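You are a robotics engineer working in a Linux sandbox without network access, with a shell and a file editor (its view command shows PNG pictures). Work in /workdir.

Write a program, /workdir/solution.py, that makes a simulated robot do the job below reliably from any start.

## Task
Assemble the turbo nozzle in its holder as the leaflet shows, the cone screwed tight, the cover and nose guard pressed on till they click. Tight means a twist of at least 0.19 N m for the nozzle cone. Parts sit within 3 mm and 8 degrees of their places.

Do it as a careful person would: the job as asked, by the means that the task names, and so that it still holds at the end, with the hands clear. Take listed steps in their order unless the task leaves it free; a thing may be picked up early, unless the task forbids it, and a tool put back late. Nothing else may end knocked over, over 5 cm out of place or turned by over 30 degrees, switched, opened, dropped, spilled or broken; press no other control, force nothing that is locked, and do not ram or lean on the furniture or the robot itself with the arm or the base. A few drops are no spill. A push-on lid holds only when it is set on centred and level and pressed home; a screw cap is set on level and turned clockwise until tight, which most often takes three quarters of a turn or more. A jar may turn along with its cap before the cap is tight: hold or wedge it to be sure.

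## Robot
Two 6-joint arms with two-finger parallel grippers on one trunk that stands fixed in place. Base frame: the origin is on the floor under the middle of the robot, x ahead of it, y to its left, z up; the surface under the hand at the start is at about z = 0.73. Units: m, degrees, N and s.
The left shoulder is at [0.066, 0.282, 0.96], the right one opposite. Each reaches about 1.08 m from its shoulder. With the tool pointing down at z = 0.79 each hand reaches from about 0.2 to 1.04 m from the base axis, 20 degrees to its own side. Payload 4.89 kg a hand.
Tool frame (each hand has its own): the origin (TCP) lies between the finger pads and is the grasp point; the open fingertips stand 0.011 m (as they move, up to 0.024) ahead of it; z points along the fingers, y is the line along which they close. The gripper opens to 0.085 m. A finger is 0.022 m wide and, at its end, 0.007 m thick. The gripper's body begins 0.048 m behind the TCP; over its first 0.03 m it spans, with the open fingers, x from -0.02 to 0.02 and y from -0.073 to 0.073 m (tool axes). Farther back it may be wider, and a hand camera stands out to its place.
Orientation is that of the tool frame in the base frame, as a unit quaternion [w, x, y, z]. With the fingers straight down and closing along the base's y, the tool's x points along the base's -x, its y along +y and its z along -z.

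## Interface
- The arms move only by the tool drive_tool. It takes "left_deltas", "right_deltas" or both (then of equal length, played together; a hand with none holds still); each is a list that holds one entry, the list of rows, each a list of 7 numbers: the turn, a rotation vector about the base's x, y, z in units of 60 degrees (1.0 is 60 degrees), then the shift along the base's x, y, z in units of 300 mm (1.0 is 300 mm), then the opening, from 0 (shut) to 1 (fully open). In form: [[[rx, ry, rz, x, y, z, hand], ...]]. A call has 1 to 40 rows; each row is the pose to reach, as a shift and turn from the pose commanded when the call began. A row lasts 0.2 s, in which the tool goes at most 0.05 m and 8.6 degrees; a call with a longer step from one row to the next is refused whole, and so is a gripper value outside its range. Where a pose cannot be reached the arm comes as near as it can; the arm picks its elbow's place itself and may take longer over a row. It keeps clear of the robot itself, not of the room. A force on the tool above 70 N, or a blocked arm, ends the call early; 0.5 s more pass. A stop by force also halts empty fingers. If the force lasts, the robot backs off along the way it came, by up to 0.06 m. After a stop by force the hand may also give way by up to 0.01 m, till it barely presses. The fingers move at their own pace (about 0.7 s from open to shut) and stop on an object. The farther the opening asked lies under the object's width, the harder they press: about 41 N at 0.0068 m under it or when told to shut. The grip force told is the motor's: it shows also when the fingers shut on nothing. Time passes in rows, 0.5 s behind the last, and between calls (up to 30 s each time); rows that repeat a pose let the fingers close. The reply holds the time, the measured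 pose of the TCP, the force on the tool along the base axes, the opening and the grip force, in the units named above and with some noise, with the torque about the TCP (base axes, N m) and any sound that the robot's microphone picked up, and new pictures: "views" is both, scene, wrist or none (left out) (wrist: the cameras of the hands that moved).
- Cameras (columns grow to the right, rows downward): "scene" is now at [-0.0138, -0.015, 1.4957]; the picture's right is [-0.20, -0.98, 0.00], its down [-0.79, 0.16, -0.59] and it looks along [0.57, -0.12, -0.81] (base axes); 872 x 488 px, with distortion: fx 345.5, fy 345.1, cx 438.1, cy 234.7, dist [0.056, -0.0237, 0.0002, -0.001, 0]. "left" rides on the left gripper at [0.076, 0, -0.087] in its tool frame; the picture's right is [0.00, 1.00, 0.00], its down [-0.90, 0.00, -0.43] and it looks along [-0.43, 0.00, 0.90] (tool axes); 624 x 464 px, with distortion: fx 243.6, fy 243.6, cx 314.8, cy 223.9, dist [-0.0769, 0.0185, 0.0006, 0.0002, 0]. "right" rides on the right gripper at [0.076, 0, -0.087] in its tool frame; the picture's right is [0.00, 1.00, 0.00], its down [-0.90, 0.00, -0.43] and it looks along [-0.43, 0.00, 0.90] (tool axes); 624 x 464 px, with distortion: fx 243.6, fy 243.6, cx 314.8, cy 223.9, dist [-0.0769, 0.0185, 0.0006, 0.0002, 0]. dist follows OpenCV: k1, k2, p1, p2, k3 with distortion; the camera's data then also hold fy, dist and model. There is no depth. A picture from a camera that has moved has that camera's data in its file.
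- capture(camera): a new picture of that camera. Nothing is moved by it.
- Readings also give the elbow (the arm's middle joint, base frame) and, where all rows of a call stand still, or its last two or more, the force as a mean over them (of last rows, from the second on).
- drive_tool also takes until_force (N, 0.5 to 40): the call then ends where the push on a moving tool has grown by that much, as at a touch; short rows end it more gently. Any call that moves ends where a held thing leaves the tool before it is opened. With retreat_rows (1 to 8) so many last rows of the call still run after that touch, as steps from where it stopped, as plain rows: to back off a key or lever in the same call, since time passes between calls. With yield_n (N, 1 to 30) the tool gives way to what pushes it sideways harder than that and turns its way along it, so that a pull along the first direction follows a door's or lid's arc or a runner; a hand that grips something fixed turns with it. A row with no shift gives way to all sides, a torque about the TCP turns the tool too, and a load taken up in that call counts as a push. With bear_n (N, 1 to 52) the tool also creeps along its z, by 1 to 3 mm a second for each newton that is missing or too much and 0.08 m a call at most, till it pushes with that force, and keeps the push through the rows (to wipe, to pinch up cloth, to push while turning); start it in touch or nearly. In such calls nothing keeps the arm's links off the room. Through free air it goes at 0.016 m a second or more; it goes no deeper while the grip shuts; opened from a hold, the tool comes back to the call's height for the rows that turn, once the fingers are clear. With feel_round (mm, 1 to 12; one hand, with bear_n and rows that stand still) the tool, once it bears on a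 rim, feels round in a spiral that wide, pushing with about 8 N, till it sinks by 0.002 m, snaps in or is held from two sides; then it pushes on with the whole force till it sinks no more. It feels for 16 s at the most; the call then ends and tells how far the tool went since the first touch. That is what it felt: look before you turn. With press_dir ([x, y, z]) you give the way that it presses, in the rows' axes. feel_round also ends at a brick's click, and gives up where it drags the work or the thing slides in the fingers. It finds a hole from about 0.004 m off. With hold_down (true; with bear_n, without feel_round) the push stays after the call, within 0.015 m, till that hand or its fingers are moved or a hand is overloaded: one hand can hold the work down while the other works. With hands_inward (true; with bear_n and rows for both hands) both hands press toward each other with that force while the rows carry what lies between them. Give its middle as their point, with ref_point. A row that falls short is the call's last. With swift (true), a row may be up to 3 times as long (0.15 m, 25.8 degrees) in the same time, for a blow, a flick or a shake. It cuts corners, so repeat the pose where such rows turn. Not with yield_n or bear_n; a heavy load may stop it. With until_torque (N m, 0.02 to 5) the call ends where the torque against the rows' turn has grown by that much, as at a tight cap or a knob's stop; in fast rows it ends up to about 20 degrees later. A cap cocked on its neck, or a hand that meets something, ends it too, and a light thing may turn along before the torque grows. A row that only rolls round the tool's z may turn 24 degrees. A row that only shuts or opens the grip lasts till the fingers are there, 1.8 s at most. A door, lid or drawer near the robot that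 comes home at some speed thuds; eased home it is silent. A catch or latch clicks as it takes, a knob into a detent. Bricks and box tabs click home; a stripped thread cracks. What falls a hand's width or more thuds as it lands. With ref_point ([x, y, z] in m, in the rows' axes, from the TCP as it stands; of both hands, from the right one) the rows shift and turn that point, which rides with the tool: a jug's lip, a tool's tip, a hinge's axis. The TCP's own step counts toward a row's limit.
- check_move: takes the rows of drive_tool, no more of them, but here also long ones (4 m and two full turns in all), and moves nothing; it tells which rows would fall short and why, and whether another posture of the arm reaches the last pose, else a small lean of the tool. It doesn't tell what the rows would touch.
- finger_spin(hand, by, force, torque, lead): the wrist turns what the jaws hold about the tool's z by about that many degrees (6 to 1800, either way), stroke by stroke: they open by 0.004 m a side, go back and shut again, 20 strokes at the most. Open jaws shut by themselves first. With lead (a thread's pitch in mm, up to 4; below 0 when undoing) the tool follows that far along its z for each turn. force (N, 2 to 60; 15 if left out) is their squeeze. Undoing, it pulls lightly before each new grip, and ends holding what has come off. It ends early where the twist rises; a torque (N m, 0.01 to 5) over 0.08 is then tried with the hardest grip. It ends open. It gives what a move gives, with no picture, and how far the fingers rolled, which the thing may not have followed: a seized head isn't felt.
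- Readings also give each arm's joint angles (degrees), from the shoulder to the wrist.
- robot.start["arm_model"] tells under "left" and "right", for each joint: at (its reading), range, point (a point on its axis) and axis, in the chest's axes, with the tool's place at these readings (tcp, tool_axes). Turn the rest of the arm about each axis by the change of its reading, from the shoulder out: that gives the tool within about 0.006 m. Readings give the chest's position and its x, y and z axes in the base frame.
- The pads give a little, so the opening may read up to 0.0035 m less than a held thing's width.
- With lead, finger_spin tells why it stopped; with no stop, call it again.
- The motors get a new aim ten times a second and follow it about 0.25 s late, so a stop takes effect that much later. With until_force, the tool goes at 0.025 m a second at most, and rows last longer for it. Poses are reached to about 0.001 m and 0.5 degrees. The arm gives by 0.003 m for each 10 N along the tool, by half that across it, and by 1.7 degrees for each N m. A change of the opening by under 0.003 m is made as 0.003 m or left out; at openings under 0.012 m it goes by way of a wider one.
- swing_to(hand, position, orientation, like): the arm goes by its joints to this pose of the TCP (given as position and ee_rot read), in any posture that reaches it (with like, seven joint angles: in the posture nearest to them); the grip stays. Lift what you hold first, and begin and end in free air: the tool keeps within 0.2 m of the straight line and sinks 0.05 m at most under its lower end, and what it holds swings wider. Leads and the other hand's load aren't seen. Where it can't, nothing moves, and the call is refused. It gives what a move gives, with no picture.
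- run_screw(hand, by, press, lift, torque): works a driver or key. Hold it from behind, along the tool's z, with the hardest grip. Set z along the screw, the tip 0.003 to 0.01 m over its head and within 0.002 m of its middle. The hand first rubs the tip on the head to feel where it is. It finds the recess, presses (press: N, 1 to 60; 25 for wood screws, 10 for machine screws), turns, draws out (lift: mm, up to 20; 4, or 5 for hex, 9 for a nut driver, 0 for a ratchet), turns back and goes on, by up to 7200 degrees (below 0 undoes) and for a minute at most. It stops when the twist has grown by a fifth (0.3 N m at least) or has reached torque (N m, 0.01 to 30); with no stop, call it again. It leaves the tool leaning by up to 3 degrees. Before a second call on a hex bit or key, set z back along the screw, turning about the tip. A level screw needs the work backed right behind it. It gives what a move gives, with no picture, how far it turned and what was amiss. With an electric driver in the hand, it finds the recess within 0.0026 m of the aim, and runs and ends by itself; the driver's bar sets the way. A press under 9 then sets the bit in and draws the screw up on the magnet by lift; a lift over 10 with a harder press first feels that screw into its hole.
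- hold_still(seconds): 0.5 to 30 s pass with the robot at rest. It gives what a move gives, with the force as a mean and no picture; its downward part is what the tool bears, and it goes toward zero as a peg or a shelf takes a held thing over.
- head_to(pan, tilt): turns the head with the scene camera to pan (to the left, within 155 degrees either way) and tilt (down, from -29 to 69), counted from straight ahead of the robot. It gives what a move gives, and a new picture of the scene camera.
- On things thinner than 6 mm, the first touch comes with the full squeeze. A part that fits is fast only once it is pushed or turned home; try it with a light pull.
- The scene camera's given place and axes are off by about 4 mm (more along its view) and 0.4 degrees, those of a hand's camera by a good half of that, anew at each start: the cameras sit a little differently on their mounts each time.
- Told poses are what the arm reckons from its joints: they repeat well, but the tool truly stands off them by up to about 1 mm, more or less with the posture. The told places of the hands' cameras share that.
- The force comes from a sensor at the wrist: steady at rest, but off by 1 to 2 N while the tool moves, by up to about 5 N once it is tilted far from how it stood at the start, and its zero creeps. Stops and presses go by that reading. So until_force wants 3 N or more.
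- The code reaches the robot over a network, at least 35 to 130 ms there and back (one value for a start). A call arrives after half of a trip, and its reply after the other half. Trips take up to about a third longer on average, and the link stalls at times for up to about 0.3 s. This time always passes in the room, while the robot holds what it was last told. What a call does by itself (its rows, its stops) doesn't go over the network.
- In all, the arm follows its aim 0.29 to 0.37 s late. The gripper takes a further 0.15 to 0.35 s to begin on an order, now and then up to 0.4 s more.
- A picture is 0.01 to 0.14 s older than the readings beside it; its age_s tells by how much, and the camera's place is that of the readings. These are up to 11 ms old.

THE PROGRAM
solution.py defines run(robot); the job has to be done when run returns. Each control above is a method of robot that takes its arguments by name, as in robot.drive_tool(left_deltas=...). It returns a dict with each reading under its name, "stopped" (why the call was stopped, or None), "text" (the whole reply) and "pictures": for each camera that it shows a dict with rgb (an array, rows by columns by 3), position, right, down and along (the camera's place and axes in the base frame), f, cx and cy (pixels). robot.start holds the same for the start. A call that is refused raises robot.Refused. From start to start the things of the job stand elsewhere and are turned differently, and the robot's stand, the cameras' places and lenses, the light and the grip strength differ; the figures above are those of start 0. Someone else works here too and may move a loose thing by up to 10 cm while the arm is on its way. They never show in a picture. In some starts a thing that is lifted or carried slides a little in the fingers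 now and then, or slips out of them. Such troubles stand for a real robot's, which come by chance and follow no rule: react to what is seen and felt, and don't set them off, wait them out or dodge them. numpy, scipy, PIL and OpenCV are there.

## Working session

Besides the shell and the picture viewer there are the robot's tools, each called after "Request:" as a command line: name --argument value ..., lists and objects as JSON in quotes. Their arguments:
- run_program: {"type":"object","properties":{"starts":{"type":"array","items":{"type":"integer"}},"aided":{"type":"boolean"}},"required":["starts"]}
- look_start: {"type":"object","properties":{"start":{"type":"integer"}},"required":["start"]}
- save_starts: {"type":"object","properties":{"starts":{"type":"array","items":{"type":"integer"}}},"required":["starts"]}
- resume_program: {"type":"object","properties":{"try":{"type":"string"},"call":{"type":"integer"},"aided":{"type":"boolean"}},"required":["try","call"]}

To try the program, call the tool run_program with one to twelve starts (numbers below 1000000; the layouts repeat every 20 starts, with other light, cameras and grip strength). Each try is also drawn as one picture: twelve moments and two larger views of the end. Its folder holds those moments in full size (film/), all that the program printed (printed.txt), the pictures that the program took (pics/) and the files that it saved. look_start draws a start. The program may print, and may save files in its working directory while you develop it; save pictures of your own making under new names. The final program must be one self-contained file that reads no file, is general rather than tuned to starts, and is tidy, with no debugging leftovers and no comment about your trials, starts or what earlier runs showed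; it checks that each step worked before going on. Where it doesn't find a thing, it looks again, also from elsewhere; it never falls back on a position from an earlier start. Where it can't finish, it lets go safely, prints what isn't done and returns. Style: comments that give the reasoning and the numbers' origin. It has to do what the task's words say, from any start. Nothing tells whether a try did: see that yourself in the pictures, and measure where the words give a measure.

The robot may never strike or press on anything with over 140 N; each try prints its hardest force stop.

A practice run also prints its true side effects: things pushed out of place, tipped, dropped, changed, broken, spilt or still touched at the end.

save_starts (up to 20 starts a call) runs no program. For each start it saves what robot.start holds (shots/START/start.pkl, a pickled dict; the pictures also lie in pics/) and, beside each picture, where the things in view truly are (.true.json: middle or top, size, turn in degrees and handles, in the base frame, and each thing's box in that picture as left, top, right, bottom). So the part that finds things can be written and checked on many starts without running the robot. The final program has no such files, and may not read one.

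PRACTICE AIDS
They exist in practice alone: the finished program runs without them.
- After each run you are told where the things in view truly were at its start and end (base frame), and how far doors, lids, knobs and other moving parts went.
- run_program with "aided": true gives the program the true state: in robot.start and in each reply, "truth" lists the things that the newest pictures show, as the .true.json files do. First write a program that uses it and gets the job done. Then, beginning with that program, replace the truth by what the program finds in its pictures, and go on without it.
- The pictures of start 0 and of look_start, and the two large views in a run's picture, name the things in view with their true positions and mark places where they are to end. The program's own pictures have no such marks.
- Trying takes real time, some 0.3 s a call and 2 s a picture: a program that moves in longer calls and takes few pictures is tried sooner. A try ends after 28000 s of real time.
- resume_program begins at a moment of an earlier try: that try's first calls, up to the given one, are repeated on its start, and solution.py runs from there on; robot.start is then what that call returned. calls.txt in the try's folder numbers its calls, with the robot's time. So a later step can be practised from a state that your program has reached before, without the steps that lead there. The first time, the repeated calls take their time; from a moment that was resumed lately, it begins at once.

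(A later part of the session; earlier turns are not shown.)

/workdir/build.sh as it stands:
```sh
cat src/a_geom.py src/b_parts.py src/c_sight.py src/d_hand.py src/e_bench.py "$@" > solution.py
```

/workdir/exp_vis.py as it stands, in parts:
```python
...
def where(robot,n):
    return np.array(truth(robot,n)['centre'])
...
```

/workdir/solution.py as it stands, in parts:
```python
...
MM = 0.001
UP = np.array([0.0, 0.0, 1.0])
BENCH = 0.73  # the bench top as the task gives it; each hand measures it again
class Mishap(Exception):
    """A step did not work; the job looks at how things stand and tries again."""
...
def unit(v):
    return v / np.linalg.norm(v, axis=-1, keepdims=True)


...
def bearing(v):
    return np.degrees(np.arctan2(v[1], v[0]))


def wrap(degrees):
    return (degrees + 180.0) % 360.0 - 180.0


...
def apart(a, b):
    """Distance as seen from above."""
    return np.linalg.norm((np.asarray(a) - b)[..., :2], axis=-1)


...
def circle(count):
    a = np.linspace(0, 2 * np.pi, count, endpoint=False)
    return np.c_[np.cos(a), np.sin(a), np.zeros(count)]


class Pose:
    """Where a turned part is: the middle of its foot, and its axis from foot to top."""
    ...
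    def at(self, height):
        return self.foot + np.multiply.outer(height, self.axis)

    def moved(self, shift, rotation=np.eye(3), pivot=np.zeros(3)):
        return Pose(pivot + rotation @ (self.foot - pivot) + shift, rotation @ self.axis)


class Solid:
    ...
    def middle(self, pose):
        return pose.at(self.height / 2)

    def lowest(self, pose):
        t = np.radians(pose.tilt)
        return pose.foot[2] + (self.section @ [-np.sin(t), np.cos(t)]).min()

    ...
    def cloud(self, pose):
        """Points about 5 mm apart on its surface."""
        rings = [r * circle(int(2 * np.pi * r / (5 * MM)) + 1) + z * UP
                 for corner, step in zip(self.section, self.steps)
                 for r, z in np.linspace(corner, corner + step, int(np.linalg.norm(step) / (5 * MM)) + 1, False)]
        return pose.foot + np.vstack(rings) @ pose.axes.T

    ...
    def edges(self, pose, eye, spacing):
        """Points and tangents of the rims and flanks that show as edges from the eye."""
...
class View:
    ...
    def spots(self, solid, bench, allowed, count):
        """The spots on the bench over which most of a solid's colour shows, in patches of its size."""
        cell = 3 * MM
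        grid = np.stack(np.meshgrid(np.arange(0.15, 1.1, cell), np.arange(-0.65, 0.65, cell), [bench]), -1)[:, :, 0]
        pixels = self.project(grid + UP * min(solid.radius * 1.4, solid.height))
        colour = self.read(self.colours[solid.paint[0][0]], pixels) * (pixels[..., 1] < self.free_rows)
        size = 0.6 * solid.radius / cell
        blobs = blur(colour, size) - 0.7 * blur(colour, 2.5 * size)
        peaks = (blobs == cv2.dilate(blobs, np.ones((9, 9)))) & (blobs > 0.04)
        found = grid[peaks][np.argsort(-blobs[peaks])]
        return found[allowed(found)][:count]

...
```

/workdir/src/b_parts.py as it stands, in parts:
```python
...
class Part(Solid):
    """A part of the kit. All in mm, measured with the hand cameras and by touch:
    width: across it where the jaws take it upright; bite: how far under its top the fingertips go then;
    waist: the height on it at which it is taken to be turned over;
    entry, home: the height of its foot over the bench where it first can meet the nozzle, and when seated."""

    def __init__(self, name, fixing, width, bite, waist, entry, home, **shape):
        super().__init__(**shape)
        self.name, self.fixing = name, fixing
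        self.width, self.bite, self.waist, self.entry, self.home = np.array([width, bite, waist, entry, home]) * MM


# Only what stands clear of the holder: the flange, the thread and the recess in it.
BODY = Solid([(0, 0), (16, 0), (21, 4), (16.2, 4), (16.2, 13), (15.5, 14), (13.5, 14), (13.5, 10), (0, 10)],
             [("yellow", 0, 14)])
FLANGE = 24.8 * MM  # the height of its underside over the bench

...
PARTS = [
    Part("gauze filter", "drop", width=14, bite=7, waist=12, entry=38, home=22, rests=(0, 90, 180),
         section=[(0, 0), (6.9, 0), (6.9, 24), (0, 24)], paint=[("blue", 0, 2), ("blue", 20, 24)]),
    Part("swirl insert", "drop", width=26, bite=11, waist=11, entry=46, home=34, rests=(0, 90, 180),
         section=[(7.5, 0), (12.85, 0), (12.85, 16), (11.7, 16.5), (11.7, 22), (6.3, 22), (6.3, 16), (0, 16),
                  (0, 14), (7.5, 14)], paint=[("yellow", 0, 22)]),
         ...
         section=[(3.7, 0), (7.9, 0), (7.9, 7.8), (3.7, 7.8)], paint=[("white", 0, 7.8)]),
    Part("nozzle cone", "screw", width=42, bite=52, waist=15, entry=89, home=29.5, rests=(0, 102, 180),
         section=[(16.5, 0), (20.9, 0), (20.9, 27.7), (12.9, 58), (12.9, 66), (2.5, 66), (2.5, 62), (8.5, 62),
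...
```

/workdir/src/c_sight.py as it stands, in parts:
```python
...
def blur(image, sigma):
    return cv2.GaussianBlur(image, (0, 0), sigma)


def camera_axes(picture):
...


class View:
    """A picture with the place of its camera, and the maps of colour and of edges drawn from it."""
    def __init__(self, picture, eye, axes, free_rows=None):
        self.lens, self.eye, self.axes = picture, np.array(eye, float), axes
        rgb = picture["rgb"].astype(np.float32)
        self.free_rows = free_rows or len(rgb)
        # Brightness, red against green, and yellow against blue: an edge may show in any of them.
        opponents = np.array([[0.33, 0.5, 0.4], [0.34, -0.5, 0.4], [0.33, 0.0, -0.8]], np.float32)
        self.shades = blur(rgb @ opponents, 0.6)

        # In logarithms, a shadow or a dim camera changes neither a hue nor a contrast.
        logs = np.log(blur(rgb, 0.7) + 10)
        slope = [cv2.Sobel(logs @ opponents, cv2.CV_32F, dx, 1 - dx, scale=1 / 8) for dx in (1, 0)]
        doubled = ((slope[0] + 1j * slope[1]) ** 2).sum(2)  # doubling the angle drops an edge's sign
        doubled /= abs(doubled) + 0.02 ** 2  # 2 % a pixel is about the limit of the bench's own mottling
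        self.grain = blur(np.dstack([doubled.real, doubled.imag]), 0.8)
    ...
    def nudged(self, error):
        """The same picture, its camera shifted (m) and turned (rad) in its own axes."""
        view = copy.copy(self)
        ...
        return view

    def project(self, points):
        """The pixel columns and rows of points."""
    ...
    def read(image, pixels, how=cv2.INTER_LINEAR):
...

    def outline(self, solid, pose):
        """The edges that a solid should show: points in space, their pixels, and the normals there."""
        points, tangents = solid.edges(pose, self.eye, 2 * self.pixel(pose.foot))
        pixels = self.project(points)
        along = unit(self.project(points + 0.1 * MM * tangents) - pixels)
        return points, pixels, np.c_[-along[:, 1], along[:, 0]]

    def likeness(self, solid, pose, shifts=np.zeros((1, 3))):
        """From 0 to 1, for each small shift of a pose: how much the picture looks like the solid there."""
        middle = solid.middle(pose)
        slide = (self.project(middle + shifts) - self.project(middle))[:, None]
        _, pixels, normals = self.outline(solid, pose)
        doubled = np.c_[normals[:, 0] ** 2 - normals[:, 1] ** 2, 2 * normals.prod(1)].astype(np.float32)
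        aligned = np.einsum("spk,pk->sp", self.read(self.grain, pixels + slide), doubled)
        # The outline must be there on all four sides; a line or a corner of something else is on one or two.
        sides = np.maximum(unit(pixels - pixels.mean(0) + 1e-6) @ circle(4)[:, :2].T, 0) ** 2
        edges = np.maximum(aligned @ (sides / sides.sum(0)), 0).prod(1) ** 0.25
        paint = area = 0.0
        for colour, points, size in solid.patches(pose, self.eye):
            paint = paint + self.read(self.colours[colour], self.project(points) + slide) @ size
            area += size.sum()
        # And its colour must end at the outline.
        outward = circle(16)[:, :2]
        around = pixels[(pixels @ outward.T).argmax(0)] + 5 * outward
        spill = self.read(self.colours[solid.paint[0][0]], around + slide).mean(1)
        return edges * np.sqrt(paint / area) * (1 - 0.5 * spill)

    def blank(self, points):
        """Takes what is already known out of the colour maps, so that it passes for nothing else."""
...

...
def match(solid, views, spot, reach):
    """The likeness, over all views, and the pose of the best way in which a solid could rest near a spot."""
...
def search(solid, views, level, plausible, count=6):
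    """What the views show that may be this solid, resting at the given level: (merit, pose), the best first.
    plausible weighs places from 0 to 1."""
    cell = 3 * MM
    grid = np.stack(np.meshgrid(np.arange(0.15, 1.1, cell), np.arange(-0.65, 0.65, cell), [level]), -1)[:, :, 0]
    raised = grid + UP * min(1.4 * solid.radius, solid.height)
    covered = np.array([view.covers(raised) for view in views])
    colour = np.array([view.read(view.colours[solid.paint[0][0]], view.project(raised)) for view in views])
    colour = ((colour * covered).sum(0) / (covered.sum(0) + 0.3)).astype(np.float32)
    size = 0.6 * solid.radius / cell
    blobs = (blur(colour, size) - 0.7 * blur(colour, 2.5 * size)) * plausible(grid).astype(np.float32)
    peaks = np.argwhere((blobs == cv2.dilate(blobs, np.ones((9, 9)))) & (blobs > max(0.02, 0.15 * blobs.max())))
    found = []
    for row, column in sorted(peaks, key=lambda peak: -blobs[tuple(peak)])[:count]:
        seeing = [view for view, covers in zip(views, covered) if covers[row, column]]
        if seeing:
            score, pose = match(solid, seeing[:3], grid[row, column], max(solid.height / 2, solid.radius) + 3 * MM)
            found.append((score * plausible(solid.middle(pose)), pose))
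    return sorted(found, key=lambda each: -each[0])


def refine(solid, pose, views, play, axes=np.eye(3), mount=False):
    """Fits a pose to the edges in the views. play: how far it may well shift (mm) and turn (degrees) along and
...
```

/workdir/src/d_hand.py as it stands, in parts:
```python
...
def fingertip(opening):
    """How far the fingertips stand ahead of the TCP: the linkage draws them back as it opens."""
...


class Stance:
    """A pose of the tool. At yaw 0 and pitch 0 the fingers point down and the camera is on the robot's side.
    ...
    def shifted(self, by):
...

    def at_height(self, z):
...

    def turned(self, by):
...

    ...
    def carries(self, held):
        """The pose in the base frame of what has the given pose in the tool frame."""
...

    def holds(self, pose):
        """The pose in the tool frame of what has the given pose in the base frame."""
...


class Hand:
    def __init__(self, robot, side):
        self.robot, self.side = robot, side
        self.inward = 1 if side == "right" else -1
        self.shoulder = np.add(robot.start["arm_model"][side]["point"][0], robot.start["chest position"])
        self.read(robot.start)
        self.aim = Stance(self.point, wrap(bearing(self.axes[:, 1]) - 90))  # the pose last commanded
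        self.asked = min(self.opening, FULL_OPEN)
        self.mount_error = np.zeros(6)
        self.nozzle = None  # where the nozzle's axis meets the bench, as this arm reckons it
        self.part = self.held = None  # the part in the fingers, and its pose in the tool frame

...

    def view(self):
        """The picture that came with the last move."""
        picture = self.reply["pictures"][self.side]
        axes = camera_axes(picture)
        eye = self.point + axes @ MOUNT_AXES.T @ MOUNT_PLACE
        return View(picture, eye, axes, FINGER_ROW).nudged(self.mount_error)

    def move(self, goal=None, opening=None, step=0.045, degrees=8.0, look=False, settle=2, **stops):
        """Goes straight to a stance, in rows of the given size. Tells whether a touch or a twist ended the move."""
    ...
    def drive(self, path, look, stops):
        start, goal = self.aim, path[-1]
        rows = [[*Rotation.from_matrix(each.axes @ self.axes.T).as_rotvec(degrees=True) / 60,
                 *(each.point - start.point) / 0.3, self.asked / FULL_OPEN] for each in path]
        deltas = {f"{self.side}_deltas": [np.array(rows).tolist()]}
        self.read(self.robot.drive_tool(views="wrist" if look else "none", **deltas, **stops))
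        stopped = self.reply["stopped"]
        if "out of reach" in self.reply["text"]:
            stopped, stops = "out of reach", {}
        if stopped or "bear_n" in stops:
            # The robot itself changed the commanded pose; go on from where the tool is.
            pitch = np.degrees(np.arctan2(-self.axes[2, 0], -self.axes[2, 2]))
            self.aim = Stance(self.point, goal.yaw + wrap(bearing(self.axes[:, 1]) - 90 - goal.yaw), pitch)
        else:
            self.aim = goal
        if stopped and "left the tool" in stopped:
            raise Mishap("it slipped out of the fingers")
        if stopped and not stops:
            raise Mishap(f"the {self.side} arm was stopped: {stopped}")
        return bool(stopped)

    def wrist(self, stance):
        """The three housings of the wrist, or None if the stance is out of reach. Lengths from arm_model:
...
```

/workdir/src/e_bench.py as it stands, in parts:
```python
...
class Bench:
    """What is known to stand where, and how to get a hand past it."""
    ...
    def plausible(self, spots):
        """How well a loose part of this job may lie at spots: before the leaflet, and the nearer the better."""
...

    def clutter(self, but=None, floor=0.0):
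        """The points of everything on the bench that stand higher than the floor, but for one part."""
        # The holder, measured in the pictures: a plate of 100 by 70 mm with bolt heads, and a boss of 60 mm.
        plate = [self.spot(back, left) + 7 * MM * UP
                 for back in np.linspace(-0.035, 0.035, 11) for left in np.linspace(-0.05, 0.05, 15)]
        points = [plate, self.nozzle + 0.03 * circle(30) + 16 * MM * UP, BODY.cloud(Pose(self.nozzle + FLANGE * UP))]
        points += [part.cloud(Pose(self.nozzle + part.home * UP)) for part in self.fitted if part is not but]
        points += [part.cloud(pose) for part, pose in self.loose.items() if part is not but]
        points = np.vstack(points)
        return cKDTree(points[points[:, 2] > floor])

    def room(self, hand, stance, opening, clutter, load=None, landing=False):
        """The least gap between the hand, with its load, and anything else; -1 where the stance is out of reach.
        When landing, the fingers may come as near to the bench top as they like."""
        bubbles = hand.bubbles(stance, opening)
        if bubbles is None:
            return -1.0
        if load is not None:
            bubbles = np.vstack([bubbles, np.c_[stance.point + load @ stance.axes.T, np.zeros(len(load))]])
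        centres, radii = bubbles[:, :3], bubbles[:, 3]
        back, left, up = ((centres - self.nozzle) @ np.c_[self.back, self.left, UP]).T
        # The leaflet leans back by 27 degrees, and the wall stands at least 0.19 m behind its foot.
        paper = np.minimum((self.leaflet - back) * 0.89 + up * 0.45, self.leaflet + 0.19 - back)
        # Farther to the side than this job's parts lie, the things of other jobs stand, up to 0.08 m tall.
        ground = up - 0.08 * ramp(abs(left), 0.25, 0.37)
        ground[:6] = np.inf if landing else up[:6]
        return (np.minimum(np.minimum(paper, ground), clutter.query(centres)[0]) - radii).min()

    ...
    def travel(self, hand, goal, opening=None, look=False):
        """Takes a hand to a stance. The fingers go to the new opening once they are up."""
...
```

View /workdir/v/a.png

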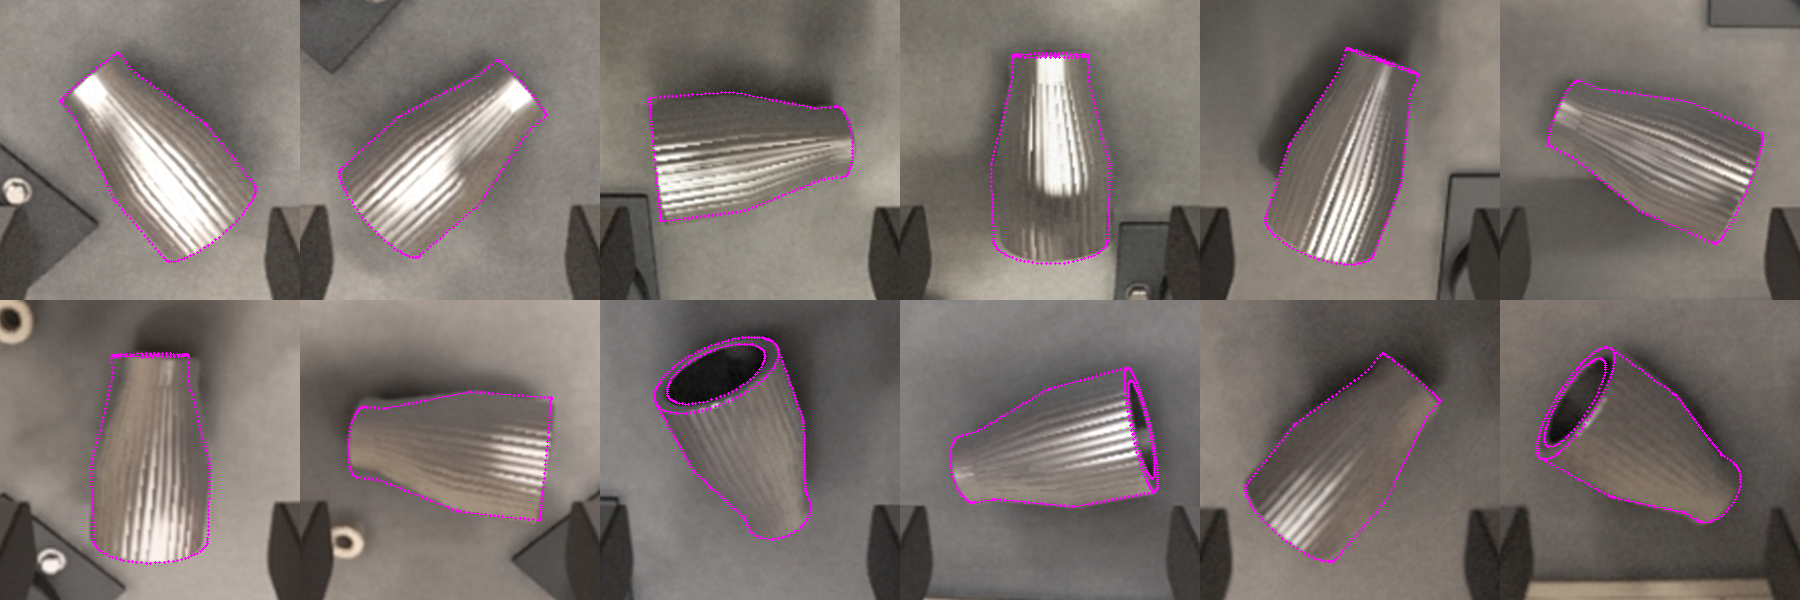

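```bash
cd /workdir; python - <<'E'
s=open('/workdir/src/c_sight.py').read()
s=s.replace('''    colour = ((colour * covered).sum(0) / (covered.sum(0) + 0.3)).astype(np.float32)
''','''    colour = (plausible(grid) * (colour * covered).sum(0) / (covered.sum(0) + 0.3)).astype(np.float32)
''').replace(''' * plausible(grid).astype(np.float32)
    peaks''','''
    peaks''').replace("blobs = (blur(colour, size) - 0.7 * blur(colour, 2.5 * size))","blobs = blur(colour, size) - 0.7 * blur(colour, 2.5 * size)")
s=s.replace('''        self.free_rows = free_rows or len(rgb)
''','''        self.free_rows = free_rows or len(rgb)
        self.floor = 0.0  # what lies lower than this is taken to be hidden
''')
s=s.replace('''        pixels = self.project(points)
        along =''','''        points, tangents = points[points[:, 2] > self.floor], tangents[points[:, 2] > self.floor]
        pixels = self.project(points)
        along =''')
s=s.replace('''            paint = paint + self.read(''','''            size = size * (points[:, 2] > self.floor)
            paint = paint + self.read(''')
open('/workdir/src/c_sight.py','w').write(s)
s=open('/workdir/src/b_parts.py').read()
s=s.replace('''and when seated."""''','''and when seated;
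    sure: the likeness from which a close look counts as having seen it, about 0.6 of the least it showed."""''')
s=s.replace("entry, home, **shape):","entry, home, sure=0.33, **shape):").replace("self.name, self.fixing = name, fixing","self.name, self.fixing, self.sure = name, fixing, sure")
s=s.replace("home=29.5, rests","home=29.5, sure=0.16, rests")
s=s.replace('''np.array([width, bite, waist, entry, home]) * MM
''','''np.array([width, bite, waist, entry, home]) * MM

    def girth(self, height):
        """Its greatest diameter under a pad (0.022 m wide) whose middle is at that height."""
        rows = self.filled[max(0, int((height - 0.011) / self.CELL)):int((height + 0.011) / self.CELL)]
        return 2 * self.CELL * np.flatnonzero(rows.any(0)).max()
''')
open('/workdir/src/b_parts.py','w').write(s)
s=open('/workdir/src/e_bench.py').read()
s=s.replace('''        ground[:6] = np.inf if landing else up[:6]
''','''        ground[:6] = up[:6]
        if landing:
            ground = np.where(radii < 0.014, np.inf, ground + 6 * MM)
''').replace("When landing, the fingers may come as near to the bench top as they like.","When landing, fingers and load may touch the bench top, and the rest may come near it, as it is well known.")
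open('/workdir/src/e_bench.py','w').write(s)
E
cat > src/f_job.py <<'E'

# ---------------------------------------------------------------- the job

PITCHES = -45, 62  # beyond these, the camera or the housing opposite it comes too near the bench
# Overviews as (back, left, height, yaw) from the nozzle. The first round sees the whole place from two sides;
# the others look from elsewhere and lower, behind the nozzle and out to the bench's edges.
OVERVIEWS = [[(0.04, 0, 0.27, 0), (-0.15, 0, 0.27, 0), (-0.04, 0.12, 0.27, 90), (-0.04, -0.12, 0.27, -90)],
             [(0.05, 0.13, 0.19, 40), (0.05, -0.13, 0.19, -40), (-0.12, -0.15, 0.19, -110), (-0.12, 0.15, 0.19, 110),
              (-0.22, 0, 0.19, 0)],
             [(0, 0.28, 0.25, 0), (-0.22, 0.2, 0.25, 0), (-0.22, -0.15, 0.25, 0), (0.04, 0, 0.17, 130),
              (0.04, 0, 0.17, -130)]]


class Job:
    def __init__(self, robot):
        self.robot = robot
        self.hands = [Hand(robot, side) for side in ("left", "right")]
        self.hand = None  # the one at work; the other is parked
        self.bench = None
        self.leads = {part: [] for part in PARTS}  # poses in which a part may be, the likeliest first

    # ------------------------------------------------------------ getting ready

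    def park(self, hand):
        """Beside the work and above the leaflet, where the arm hides nothing from the head."""
        goal = Stance([0.38, -0.55 * hand.inward, BENCH + 0.32], 0)
        if hand is self.hand and self.bench:
            self.bench.travel(hand, goal)
        else:
            hand.move(hand.aim.at_height(goal.point[2]), settle=0)
            hand.move(goal, settle=0)

    def use(self, hand):
        if self.hand not in (None, hand):
            self.park(self.hand)
        self.hand = hand

    def use_nearest(self, spot):
        """Changes hands only where the one at work would have to stretch."""
        stretch = [max(apart(hand.shoulder, spot), 0.8) + 0.01 * (hand is not self.hand) for hand in self.hands]
        self.use(self.hands[np.argmin(stretch)])

    def find_holder(self):
        """The head finds brass on a dark plate; a hand then makes sure of it, from above the leaflet's top."""
        for hand in self.hands:
            self.park(hand)
        for pan in (0, 35, -35):
            picture = self.robot.head_to(pan=pan, tilt=48)["pictures"]["scene"]
            scene = View(picture, picture["position"], camera_axes(picture))
            leads = []
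            for merit, pose in search(BODY, [scene], BENCH + FLANGE, lambda spots: apart(spots, [0, 0, 0]) < 0.9, 20):
                plate = scene.project(pose.foot - 0.018 * UP + 0.03 * circle(24))
                leads.append((merit * scene.read(scene.colours["black"], plate[None]).mean(), pose))
            note('holder leads', [(round(m, 2), p.foot) for m, p in sorted(leads, key=lambda lead: -lead[0])[:3]])  # DBG
            for _, pose in sorted(leads, key=lambda lead: -lead[0])[:3]:
                self.use_nearest(pose.foot)
                stance = Stance(pose.foot - 0.08 * unit(pose.foot - self.hand.shoulder), 0).at_height(BENCH + 0.31)
                if self.hand.wrist(stance) is None:
                    continue
                self.hand.move(stance, 0.06, look=True)
                likeness, near = match(BODY, [self.hand.view()], pose.foot, 0.025)
                note('holder', likeness, near.foot)  # DBG
                if likeness > 0.45:
                    self.bench = Bench(scene, pose.foot - FLANGE * UP)
                    self.bench.nozzle = near.foot - FLANGE * UP
                    return
        raise Mishap("the holder with the inlet body was not found")

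    def calibrate(self, hand):
        """Looks at the body from several sides, which tells both where it is and how the camera sits on the hand."""
        self.use(hand)
        bench, views = self.bench, []
        body = Pose(bench.nozzle + FLANGE * UP)
        for yaw, pitch, aside in ((0, 0, 0), (-90, 0, 0), (-90, 28, 0), (-50, 0, 0.05), (50, 0, 0.05), (90, 28, 0),
                                  (90, 0, 0), (30, -20, 0)):
            stance = Stance(body.at(BODY.height) - aside * bench.back, bench.yaw / 2 + yaw, pitch)
            stance = bench.perch(hand, stance.shifted(-0.042 * stance.axes[:, 2]), 0.06)
            if stance:
                bench.travel(hand, stance, 0.06, look=True)
                views.append(hand.view())
        if len(views) < 3:
            return
        # Till now the camera may be some pixels off, in another direction in each view.
        body = Pose(np.mean([match(BODY, [view], body.foot, 0.012)[1].foot for view in views], 0))
        body, hand.mount_error = refine(BODY, body, views, [3, 3, 0.7, 0, 0, 0], mount=True)
        likeness = np.mean([view.nudged(hand.mount_error).likeness(BODY, body) for view in views])
        note('calibrated', hand.side, len(views), likeness, (body.foot - FLANGE * UP) * 1e3, hand.mount_error[:3] * 1e3, np.degrees(hand.mount_error[3:]))  # DBG
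        if likeness < 0.45:
            raise Mishap("the inlet body does not look as it should")
        hand.nozzle = bench.nozzle = body.foot - FLANGE * UP

    # ------------------------------------------------------------ finding parts

    def survey(self, overviews):
        """Looks over the bench and notes where each loose part may be."""
        bench, hand, views = self.bench, self.hand, []
        for back, left, height, yaw in overviews:
            stance = Stance(bench.spot(back, left) + height * UP, bench.yaw + yaw)
            for nearer in np.arange(0, 0.2, 0.02):
                perch = bench.perch(hand, stance.shifted(nearer * unit(hand.shoulder - stance.point)), 0.06)
                if perch:
                    bench.travel(hand, perch, 0.06, look=True)
                    views.append(hand.view())
                    break
        for view in views:
            view.blank(bench.stack())
        # The gaudy ones first: once known, they can't be taken for the grey ones.
        order = ["red", "yellow", "blue", "green", "black", "white", "steel"]
        for part in sorted(set(PARTS) - set(bench.fitted), key=lambda part: order.index(part.paint[0][0])):
            found = search(part, views, hand.nozzle[2], bench.plausible)
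            self.leads[part] = [pose for merit, pose in found if merit > max(0.4 * part.sure, 0.5 * found[0][0])][:3]
            note('survey', part.name, [(round(m, 2), (part.middle(p)[:2] * 1e3).round(), round(p.tilt)) for m, p in found[:2]])  # DBG
            if self.leads[part]:
                bench.loose[part] = self.leads[part][0]
            if found and found[0][0] > part.sure:
                for view in views:
                    view.blank(part.cloud(found[0][1]))

    def look_closely(self, part, guess):
        """The exact pose of a part, from two close views at right angles; None if it is not there."""
        bench, spot, views = self.bench, part.middle(guess), []
        self.use_nearest(spot)
        hand, opening = self.hand, 2 * part.radius + 0.02
        spot[2], top = hand.nozzle[2], part.cloud(guess)[:, 2].max()
        for yaw in (90 if hand.aim.yaw > bench.yaw / 2 else -90, 0):
            stance = bench.perch(hand, Stance(spot, bench.yaw / 2 + yaw).at_height(top + 0.04), opening)
            if stance is None:
                return None
            bench.travel(hand, stance, opening, look=True)
            views.append(hand.view())
            likeness, pose = match(part, views, spot, 0.015)
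            if likeness < part.sure / 3:
                note('not there', part.name, likeness)  # DBG
                return None
        pose = refine(part, pose, views, [3, 3, 1, 0, 0, 6 * (0 < round(pose.tilt) < 180)])[0]
        likeness = np.mean([view.likeness(part, pose) for view in views])
        note('seen', part.name, round(likeness, 2), part.middle(pose) * 1e3, 'tilt', round(pose.tilt), round(bearing(pose.axis)), 'dz', round((part.lowest(pose) - spot[2]) * 1e3, 1), truth(hand, part))  # DBG
        if likeness < part.sure:
            return None
        return pose.moved(UP * (spot[2] - part.lowest(pose)))

    def find(self, part):
        for overviews in OVERVIEWS + [None]:
            while self.leads[part]:
                pose = self.look_closely(part, self.leads[part].pop(0))
                if pose:
                    self.bench.loose[part], self.leads[part] = pose, [pose]
                    return pose
            if overviews:
                self.survey(overviews)
        raise Mishap("it is nowhere to be seen")

    # ------------------------------------------------------------ handling

    def roomiest(self, options, opening, clutter, load=None):
        """Of stances in the order of preference, the first with room enough, else the roomiest; None if all collide."""
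        best = 0.0, None
        for stance in options:
            room = min(self.bench.room(self.hand, stance.shifted(rise * UP), opening, clutter, load, landing=True)
                       for rise in (0, 0.02, 0.05))
            if room >= self.bench.MARGIN:
                return stance
            best = max(best, (room, stance), key=lambda each: each[0])
        return best[1]

    def take(self, part, pose, stance, width):
        """Lowers the open fingers round a part, makes sure that it is still there, and shuts them."""
        bench, hand, opening = self.bench, self.hand, width + 0.016
        above = bench.perch(hand, stance, opening)
        if above is None:
            raise Mishap("the hand can't get over it")
        bench.travel(hand, above, opening)
        if self.feel(stance, 6):
            hand.move(above)
            raise Mishap("the fingers met something on the way down")
        hand.move(stance, look=True)
        likeness = hand.view().likeness(part, pose)[0]
        note('between', part.name, round(likeness, 2), truth(hand, part))  # DBG
        if likeness < part.sure / 2:
            hand.move(above)
            raise Mishap("it is no longer where it was")
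        held = hand.stance().holds(pose)
        hand.move(opening=width - 0.009, settle=0, look=True)  # the jaws give their whole force from 0.0068 m under the width
        note('shut', part.name, hand.opening, hand.squeeze, hand.force, truth(hand, part))  # DBG
        if hand.squeeze < 10 or abs(hand.opening - width) > 0.004:
            raise Mishap("the fingers did not get hold of it")
        # The jaws centre it between them; across them it stays where it was seen.
        hand.part, hand.held = part, Pose(held.foot * [1, 0, 1], unit(held.axis * [1, 0, 1]))

    def feel(self, goal, force):
        """Goes slowly toward a stance. Tells whether something stopped the hand short of it."""
        hand = self.hand
        hand.move(goal, step=3 * MM, until_force=force)
        return np.linalg.norm(hand.point - goal.point) > 1.5 * MM

    def let_go(self, opening):
        hand = self.hand
        hand.move(opening=opening, settle=0)
        hand.part = hand.held = None

    def placing(self, part, held, spot, yaw, lean=0.0):
        """The stance in which a held part rests on a spot, leaning by so much."""
        stance = Stance(np.zeros(3), yaw, wrap(np.degrees(np.arctan2(held.axis[0], -held.axis[2])) + lean))
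        pose = stance.carries(held)
        return stance.shifted(spot - np.r_[part.middle(pose)[:2], part.lowest(pose)])

    def free_spots(self, part):
        """Spots in front of the holder, away from the bench's edges and from the other parts, the best first."""
        spots = np.array([self.bench.spot(back, left) for back in (-0.11, -0.15, -0.19)
                          for left in (0, 0.05, -0.05, 0.1, -0.1)])
        spots[:, 2] = self.hand.nozzle[2]
        gaps = self.bench.clutter(but=part).query(spots + 0.01 * UP)[0]
        return spots[np.argsort(-np.minimum(gaps, 0.06), kind="stable")][:6]

    def grips(self, part, pose, pitches):
        """Stances that take a part by its waist, with the jaws across its axis."""
        waist, lying = pose.at(part.waist), 20 < pose.tilt < 160
        yaws = bearing(pose.axis) + np.arange(-360, 361, 180) if lying else np.arange(-180, 181, 30)
        for pitch in pitches:
            # The fingertips go 11 mm past the axis, as far as the pad's lower corner stays off the bench.
            slant = np.radians(abs(pitch))
            past = min(0.011, (waist[2] - part.lowest(pose) - 1.5 * MM - 0.011 * np.sin(slant)) / np.cos(slant))
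            for yaw in sorted(yaws, key=abs):
                stance = Stance(waist, yaw, pitch)
                yield stance.shifted(stance.axes[:, 2] * (past - fingertip(part.girth(part.waist))))

    def turning_grip(self, part, pose, tilt):
        """A slanted grip from which the wrist can bring a part to the given tilt, and the lean that does it."""
        leans = {}
        for stance in self.grips(part, pose, (-40, -45, -34, 57, 62, 51, 45)):
            for lean in (tilt, -tilt):
                if PITCHES[0] - 1 < self.placing(part, stance.holds(pose), np.zeros(3), 0, lean).pitch < PITCHES[1] + 1:
                    leans[stance] = lean
        stance = self.roomiest(leans, part.girth(part.waist) + 0.016, self.bench.clutter(part, part.lowest(pose) + MM))
        return stance, leans.get(stance)

    def set_down(self, lean, wanted=lambda pose: True):
        """Puts the held part on a free spot, leaning by so much, in a pose that is wanted if there is one."""
        bench, hand = self.bench, self.hand
        part, opening = hand.part, 2 * hand.part.radius + 0.016
        yaws = sorted(np.arange(-150, 151, 30), key=lambda yaw: abs(yaw - hand.aim.yaw))
        options = [self.placing(part, hand.held, spot, yaw, lean) for spot in self.free_spots(part) for yaw in yaws]
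        around = opening, bench.clutter(but=part), part.cloud(hand.held)
        stance = (self.roomiest((each for each in options if wanted(each.carries(hand.held))), *around)
                  or self.roomiest(options, *around))
        if stance is None:
            raise Mishap("there is no room to put it down")
        bench.travel(hand, stance.shifted(0.015 * UP), look=True)
        note('over spot', stance.point * 1e3, stance.yaw, stance.pitch, hand.opening, truth(hand, part))  # DBG
        self.feel(stance.shifted(-6 * MM * UP), 3)
        note('touch', (hand.point[2] - stance.point[2]) * 1e3, hand.force)  # DBG
        bench.loose[part] = stance.carries(hand.held)
        self.leads[part] = [bench.loose[part]]
        self.let_go(opening)

    def stand_up(self, part, pose):
        """One step toward upright: from upside down to lying, or from lying to standing. Where the slanted hand
        has no room for that, the part is first laid down where it has."""
        tilt = part.rests[1] if pose.tilt > 160 else 0
        stance, lean = self.turning_grip(part, pose, tilt)
        note('turning', stance and (stance.yaw, stance.pitch), lean)  # DBG
        width = part.girth(part.waist)
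        if stance:
            self.take(part, pose, stance, width)
            return self.set_down(lean)
        stance = self.roomiest(self.grips(part, pose, [0]), width + 0.016, self.bench.clutter(part, part.lowest(pose) + MM))
        if stance is None:
            raise Mishap("the fingers have no room beside it")
        self.take(part, pose, stance, width)
        lean = -self.placing(part, self.hand.held, np.zeros(3), 0).pitch
        self.set_down(lean, lambda after: self.turning_grip(part, after, tilt)[0] is not None)

    def pick_up(self, part):
        """Ends with the part upright in the fingers."""
        for _ in range(6):
            pose = self.find(part)
            if pose.tilt < 10:
                break
            self.stand_up(part, pose)
        else:
            raise Mishap("it would not stand up")
        point = pose.at(part.height - part.bite) + fingertip(part.width) * UP
        options = [Stance(point, self.bench.yaw / 2 + yaw) for yaw in sorted(range(-90, 91, 15), key=abs)]
        stance = self.roomiest(options, part.width + 0.016, self.bench.clutter(part, part.lowest(pose) + MM))
        if stance is None:
            raise Mishap("the fingers have no room beside it")
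        self.take(part, pose, stance, part.width)

    # ------------------------------------------------------------ fitting

    def over_nozzle(self, height, yaw):
        hand = self.hand
        return self.placing(hand.part, hand.held, hand.nozzle + height * UP, yaw)

    def gap(self):
        """How far the held part is above its seat."""
        hand = self.hand
        return hand.stance().carries(hand.held).foot[2] - hand.nozzle[2] - hand.part.home

    def lower_onto_nozzle(self, yaw, within):
        """Lowers the held part till it bears, at most so far above its seat. Where it stands on a rim instead,
        it is lifted off and tried a little to each side."""
        hand, part = self.hand, self.hand.part
        self.bench.travel(hand, self.over_nozzle(part.entry + 0.005, yaw), look=True)
        note('hover', hand.opening, (hand.point - hand.aim.point) * 1e3, truth(hand, part))  # DBG
        for aside in np.vstack([np.zeros((2, 3)), 0.9 * MM * circle(4), 1.8 * MM * circle(8)]):
            goal = self.over_nozzle(part.home - 1.5 * MM, yaw).shifted(aside)
            hand.move(goal.at_height(hand.aim.point[2]))
            self.feel(goal, 4)
            note('bears', round(self.gap() * 1e3, 1), aside * 1e3, (hand.point - goal.point)[:2] * 1e3, hand.force)  # DBG
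            if self.gap() < within:
                return
            hand.move(hand.aim.shifted(3 * MM * UP))
        raise Mishap("it does not go down onto its place")

    def screw_tight(self, first):
        """Turns the held cone clockwise in strokes of the wrist, pressing lightly, till the twist is there."""
        hand, part = self.hand, self.hand.part
        for _ in range(12):  # about six strokes take it down its thread
            goal = Stance(np.r_[hand.nozzle[:2], hand.point[2]], first - 240)
            stopped = hand.move(goal, bear_n=4, until_torque=0.2)
            note('stroke', round(self.gap() * 1e3, 1), round(hand.aim.yaw), hand.force, hand.torque, hand.opening)  # DBG
            # 0.28 N m is well over the 0.19 asked, and the thread has borne 0.4.
            for _ in range(12 * stopped):
                hand.move(hand.aim.turned(-2))
                note('  more', round(hand.aim.yaw), hand.torque)  # DBG
                if hand.torque[2] > 0.28:
                    if self.gap() > 2 * MM:
                        raise Mishap("it jams before it is down")
                    return
            hand.move(opening=part.width + 0.013, settle=0)
            hand.move(Stance(np.r_[hand.nozzle[:2], hand.point[2]], first), settle=1)
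            hand.move(opening=part.width - 0.009, settle=0)
        raise Mishap("it does not come tight")

    def press_home(self):
        """Presses in steps of 1.5 mm, some 3 N each, till the part clicks; that takes about 20 N."""
        hand = self.hand
        for _ in range(20):
            hand.move(hand.aim.shifted(-1.5 * MM * UP), settle=1)
            note('  press', round(self.gap() * 1e3, 1), hand.force, hand.heard())  # DBG
            if "snap" in hand.heard():
                return hand.move(Stance(hand.point + MM * UP, hand.aim.yaw, hand.aim.pitch))
            if hand.force[2] > 35:
                break
        raise Mishap("it does not click")

    def sits(self, part):
        """Whether a look shows the part in its place on the nozzle."""
        bench, hand = self.bench, self.hand
        seated, opening = Pose(hand.nozzle + part.home * UP), 2 * part.radius + 0.016
        stance = Stance(seated.at(part.height + 0.04), bench.yaw / 2)
        bench.travel(hand, bench.perch(hand, stance, opening), opening, look=True)
        view = hand.view()
        view.floor = seated.foot[2] + (part.entry - part.home) * (part in PARTS[:3])
        pose = refine(part, seated, [view], [0.3, 0.3, 3, 0, 0, 0])[0]
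        likeness = view.likeness(part, pose)[0]
        note('sits', part.name, round(likeness, 2), (pose.foot - seated.foot) * 1e3, truth(hand, part))  # DBG
        return likeness > 0.6 * part.sure and abs(pose.foot[2] - seated.foot[2]) < 2.5 * MM

    def fit(self, part):
        self.pick_up(part)
        hand, yaw = self.hand, self.hand.aim.yaw
        if part.fixing == "screw":
            yaw = bearing(hand.nozzle - hand.shoulder) + 120  # a full stroke's room in the wrist
            self.lower_onto_nozzle(yaw, 8 * MM)
            self.screw_tight(yaw)
        elif part.fixing == "snap":
            self.lower_onto_nozzle(yaw, 3.5 * MM)
            self.press_home()
        else:
            self.lower_onto_nozzle(yaw, 1.5 * MM)
        self.let_go(part.width + 0.014)
        del self.bench.loose[part]
        self.bench.fitted.append(part)
        if not self.sits(part):
            raise Mishap("it does not sit in its place")

    def run(self):
        self.find_holder()
        for hand in sorted(self.hands, key=lambda hand: -apart(hand.shoulder, self.bench.nozzle)):
            self.calibrate(hand)
        for part in PARTS:
            for _ in range(4):
                try:
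                    self.fit(part)
                    break
                except Mishap as mishap:
                    print(f"{part.name}: {mishap}")
                    note('MISHAP', part.name, mishap, self.hand.heard())  # DBG
                    if part in self.bench.fitted:
                        break
                    self.let_go(2 * part.radius + 0.016)
                    self.robot.hold_still(seconds=2)
                    self.leads[part] = []
        self.park(self.hand)


def run(robot):
    Job(robot).run()
E
python - <<'E'
s=open('/workdir/src/d_hand.py').read()
s=s.replace('''    def view(self):''','''    def stance(self, yaw=None):
        """The measured stance; its yaw is counted on from the commanded one, or the one given."""
        yaw = self.aim.yaw if yaw is None else yaw
        return Stance(self.point, yaw + wrap(bearing(self.axes[:, 1]) - 90 - yaw),
                      np.degrees(np.arctan2(-self.axes[2, 0], -self.axes[2, 2])))

    def heard(self):
        return " ".join(line for line in self.reply["text"].splitlines() if "heard" in line)

    def view(self):''')
a=s.index("            pitch = np.degrees(np.arctan2(-self.axes[2, 0]"); b=s.index("        else:\n            self.aim = goal")
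s=s[:a]+'''            rolled = wrap(bearing(self.axes[:, 1]) - 90 - (start.yaw + goal.yaw) / 2)
            self.aim = self.stance((start.yaw + goal.yaw) / 2 + rolled)
'''+s[b:]
s=s.replace('''            rolled = wrap(bearing(self.axes[:, 1]) - 90 - (start.yaw + goal.yaw) / 2)
            self.aim = self.stance((start.yaw + goal.yaw) / 2 + rolled)
''','''            self.aim = self.stance((start.yaw + goal.yaw) / 2)
''')
s=s.replace('''        else:
            self.aim = goal
''','''        elif np.linalg.norm(self.force) < 2.5 and len(path) > 4 and not stops:
            # In free air the tool scatters about the commanded pose, so the readings keep the reckoning of it true.
            self.aim = goal.shifted(0.3 * (self.point - goal.point))
        else:
            self.aim = goal
''')
s=s.replace("Rotation.from_matrix(each.axes @ self.axes.T)","Rotation.from_matrix(each.axes @ start.axes.T)")
open('/workdir/src/d_hand.py','w').write(s)
s=open('/workdir/src/e_bench.py').read()
s=s.replace('''    def clutter(self''','''    def stack(self, but=None):
        """Points on the nozzle as far as it is built."""
        return np.vstack([BODY.cloud(Pose(self.nozzle + FLANGE * UP))]
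                         + [part.cloud(Pose(self.nozzle + part.home * UP)) for part in self.fitted if part is not but])

    def clutter(self''')
s=s.replace('''16 * MM * UP, BODY.cloud(Pose(self.nozzle + FLANGE * UP))]
        points += [part.cloud(Pose(self.nozzle + part.home * UP)) for part in self.fitted if part is not but]
''','''16 * MM * UP, self.stack(but)]
''')
open('/workdir/src/e_bench.py','w').write(s)
E
cat > devlog2.py <<'E'
# ---- development harness ----
import pickle as _pk
_NOTES=[]; _R=[None]
np.set_printoptions(precision=2,suppress=True,linewidth=250,legacy='1.25')
def note(*a): _NOTES.append('[%d] '%(len(_R[0].log)-1)+' '.join(('%.4g'%x if isinstance(x,(float,np.floating)) else str(x)) for x in a))
def truth(hand,part):
    t=[t for t in hand.reply.get('truth',[]) if t['name']==part.name]
    return 'T(%d %d %d t%d y%d)'%(*np.round(np.array(t[0]['centre'])*1e3),t[0]['tilt'],t[0]['yaw']) if t else ''
class _Log:
    def __init__(s,r): s._r=r; s.start=r.start; s.Refused=r.Refused; s.log=[('start',{},r.start)]
    def __getattr__(s,n):
        f=getattr(s._r,n)
        def g(**k):
            try: v=f(**k)
            except s.Refused as e:
                s.log.append((n,k,{'refused':str(e)})); raise
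            s.log.append((n,k,v))
            h=[l for l in v['text'].split('\n') if 'heard' in l]
            if h and 'snap' not in h[0]: note('SOUND',h)
            return v
        return g
_run0=run
def run(robot):
    r=_R[0]=_Log(robot)
    try: _run0(r)
    except Exception:
        import traceback; e=traceback.format_exc(); note(e); print('CRASH',e.strip().split('\n')[-1])
    finally:
        _pk.dump(r.log,open('log.pkl','wb')); open('notes.txt','w').write('\n'.join(_NOTES)+'\n')
E
sh build.sh src/f_job.py devlog2.py; python -m pyflakes solution.py
```

```text
python3.13: No module named pyflakes
```

Request:
run_program --starts '[21]' --aided true

```text
start 21: the program ran to its end; ended at 1205 s after 360 calls; force stops 0; side effects: none; picture: runs/022_start21/film.png
truly, at the start (base frame, m): gauze filter middle [0.585, 0.086, 0.742], turned -64.0 degrees; swirl insert middle [0.753, 0.158, 0.741], turned 135.0 degrees; rotor middle [0.603, -0.105, 0.748], turned 156.0 degrees; ceramic seat middle [0.594, -0.182, 0.734], turned -34.0 degrees; nozzle cone middle [0.658, 0.115, 0.749], turned 49.0 degrees; nozzle cover middle [0.663, -0.243, 0.752], turned 179.0 degrees; nose guard middle [0.528, -0.176, 0.736], turned 102.0 degrees; yellow tray middle [0.655, 0.31, 0.741], turned -90.0 degrees; nozzle inlet body middle [0.655, -0.02, 0.751], turned -90.0 degrees
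truly, at the end (base frame, m): swirl insert middle [0.655, -0.021, 0.775], turned 135.0 degrees; rotor middle [0.655, -0.021, 0.799], turned 150.0 degrees; ceramic seat middle [0.655, -0.021, 0.815], turned -34.0 degrees; nozzle cone middle [0.661, 0.113, 0.749], turned 17.0 degrees; nozzle cover middle [0.662, -0.236, 0.751], turned 119.0 degrees; nose guard middle [0.656, -0.019, 0.793], turned 100.0 degrees; new piston middle [0.595, 0.585, 0.752], turned -90.0 degrees
truly, parts that move: light switch rocker turns from -7 (shut) to 7 (open) degrees: 7 at the start, 7 to 7 on the way, 7 at the end
nozzle cone: there is no room to put it down
nozzle cone: there is no room to put it down
nozzle cone: there is no room to put it down
nozzle cone: there is no room to put it down
nozzle cover: the fingers did not get hold of it
nozzle cover: the fingers did not get hold of it
nozzle cover: the fingers did not get hold of it
nozzle cover: the fingers did not get hold of it
nose guard: it does not click
nose guard: it is nowhere to be seen
nose guard: it is nowhere to be seen
nose guard: it is nowhere to be seen
```

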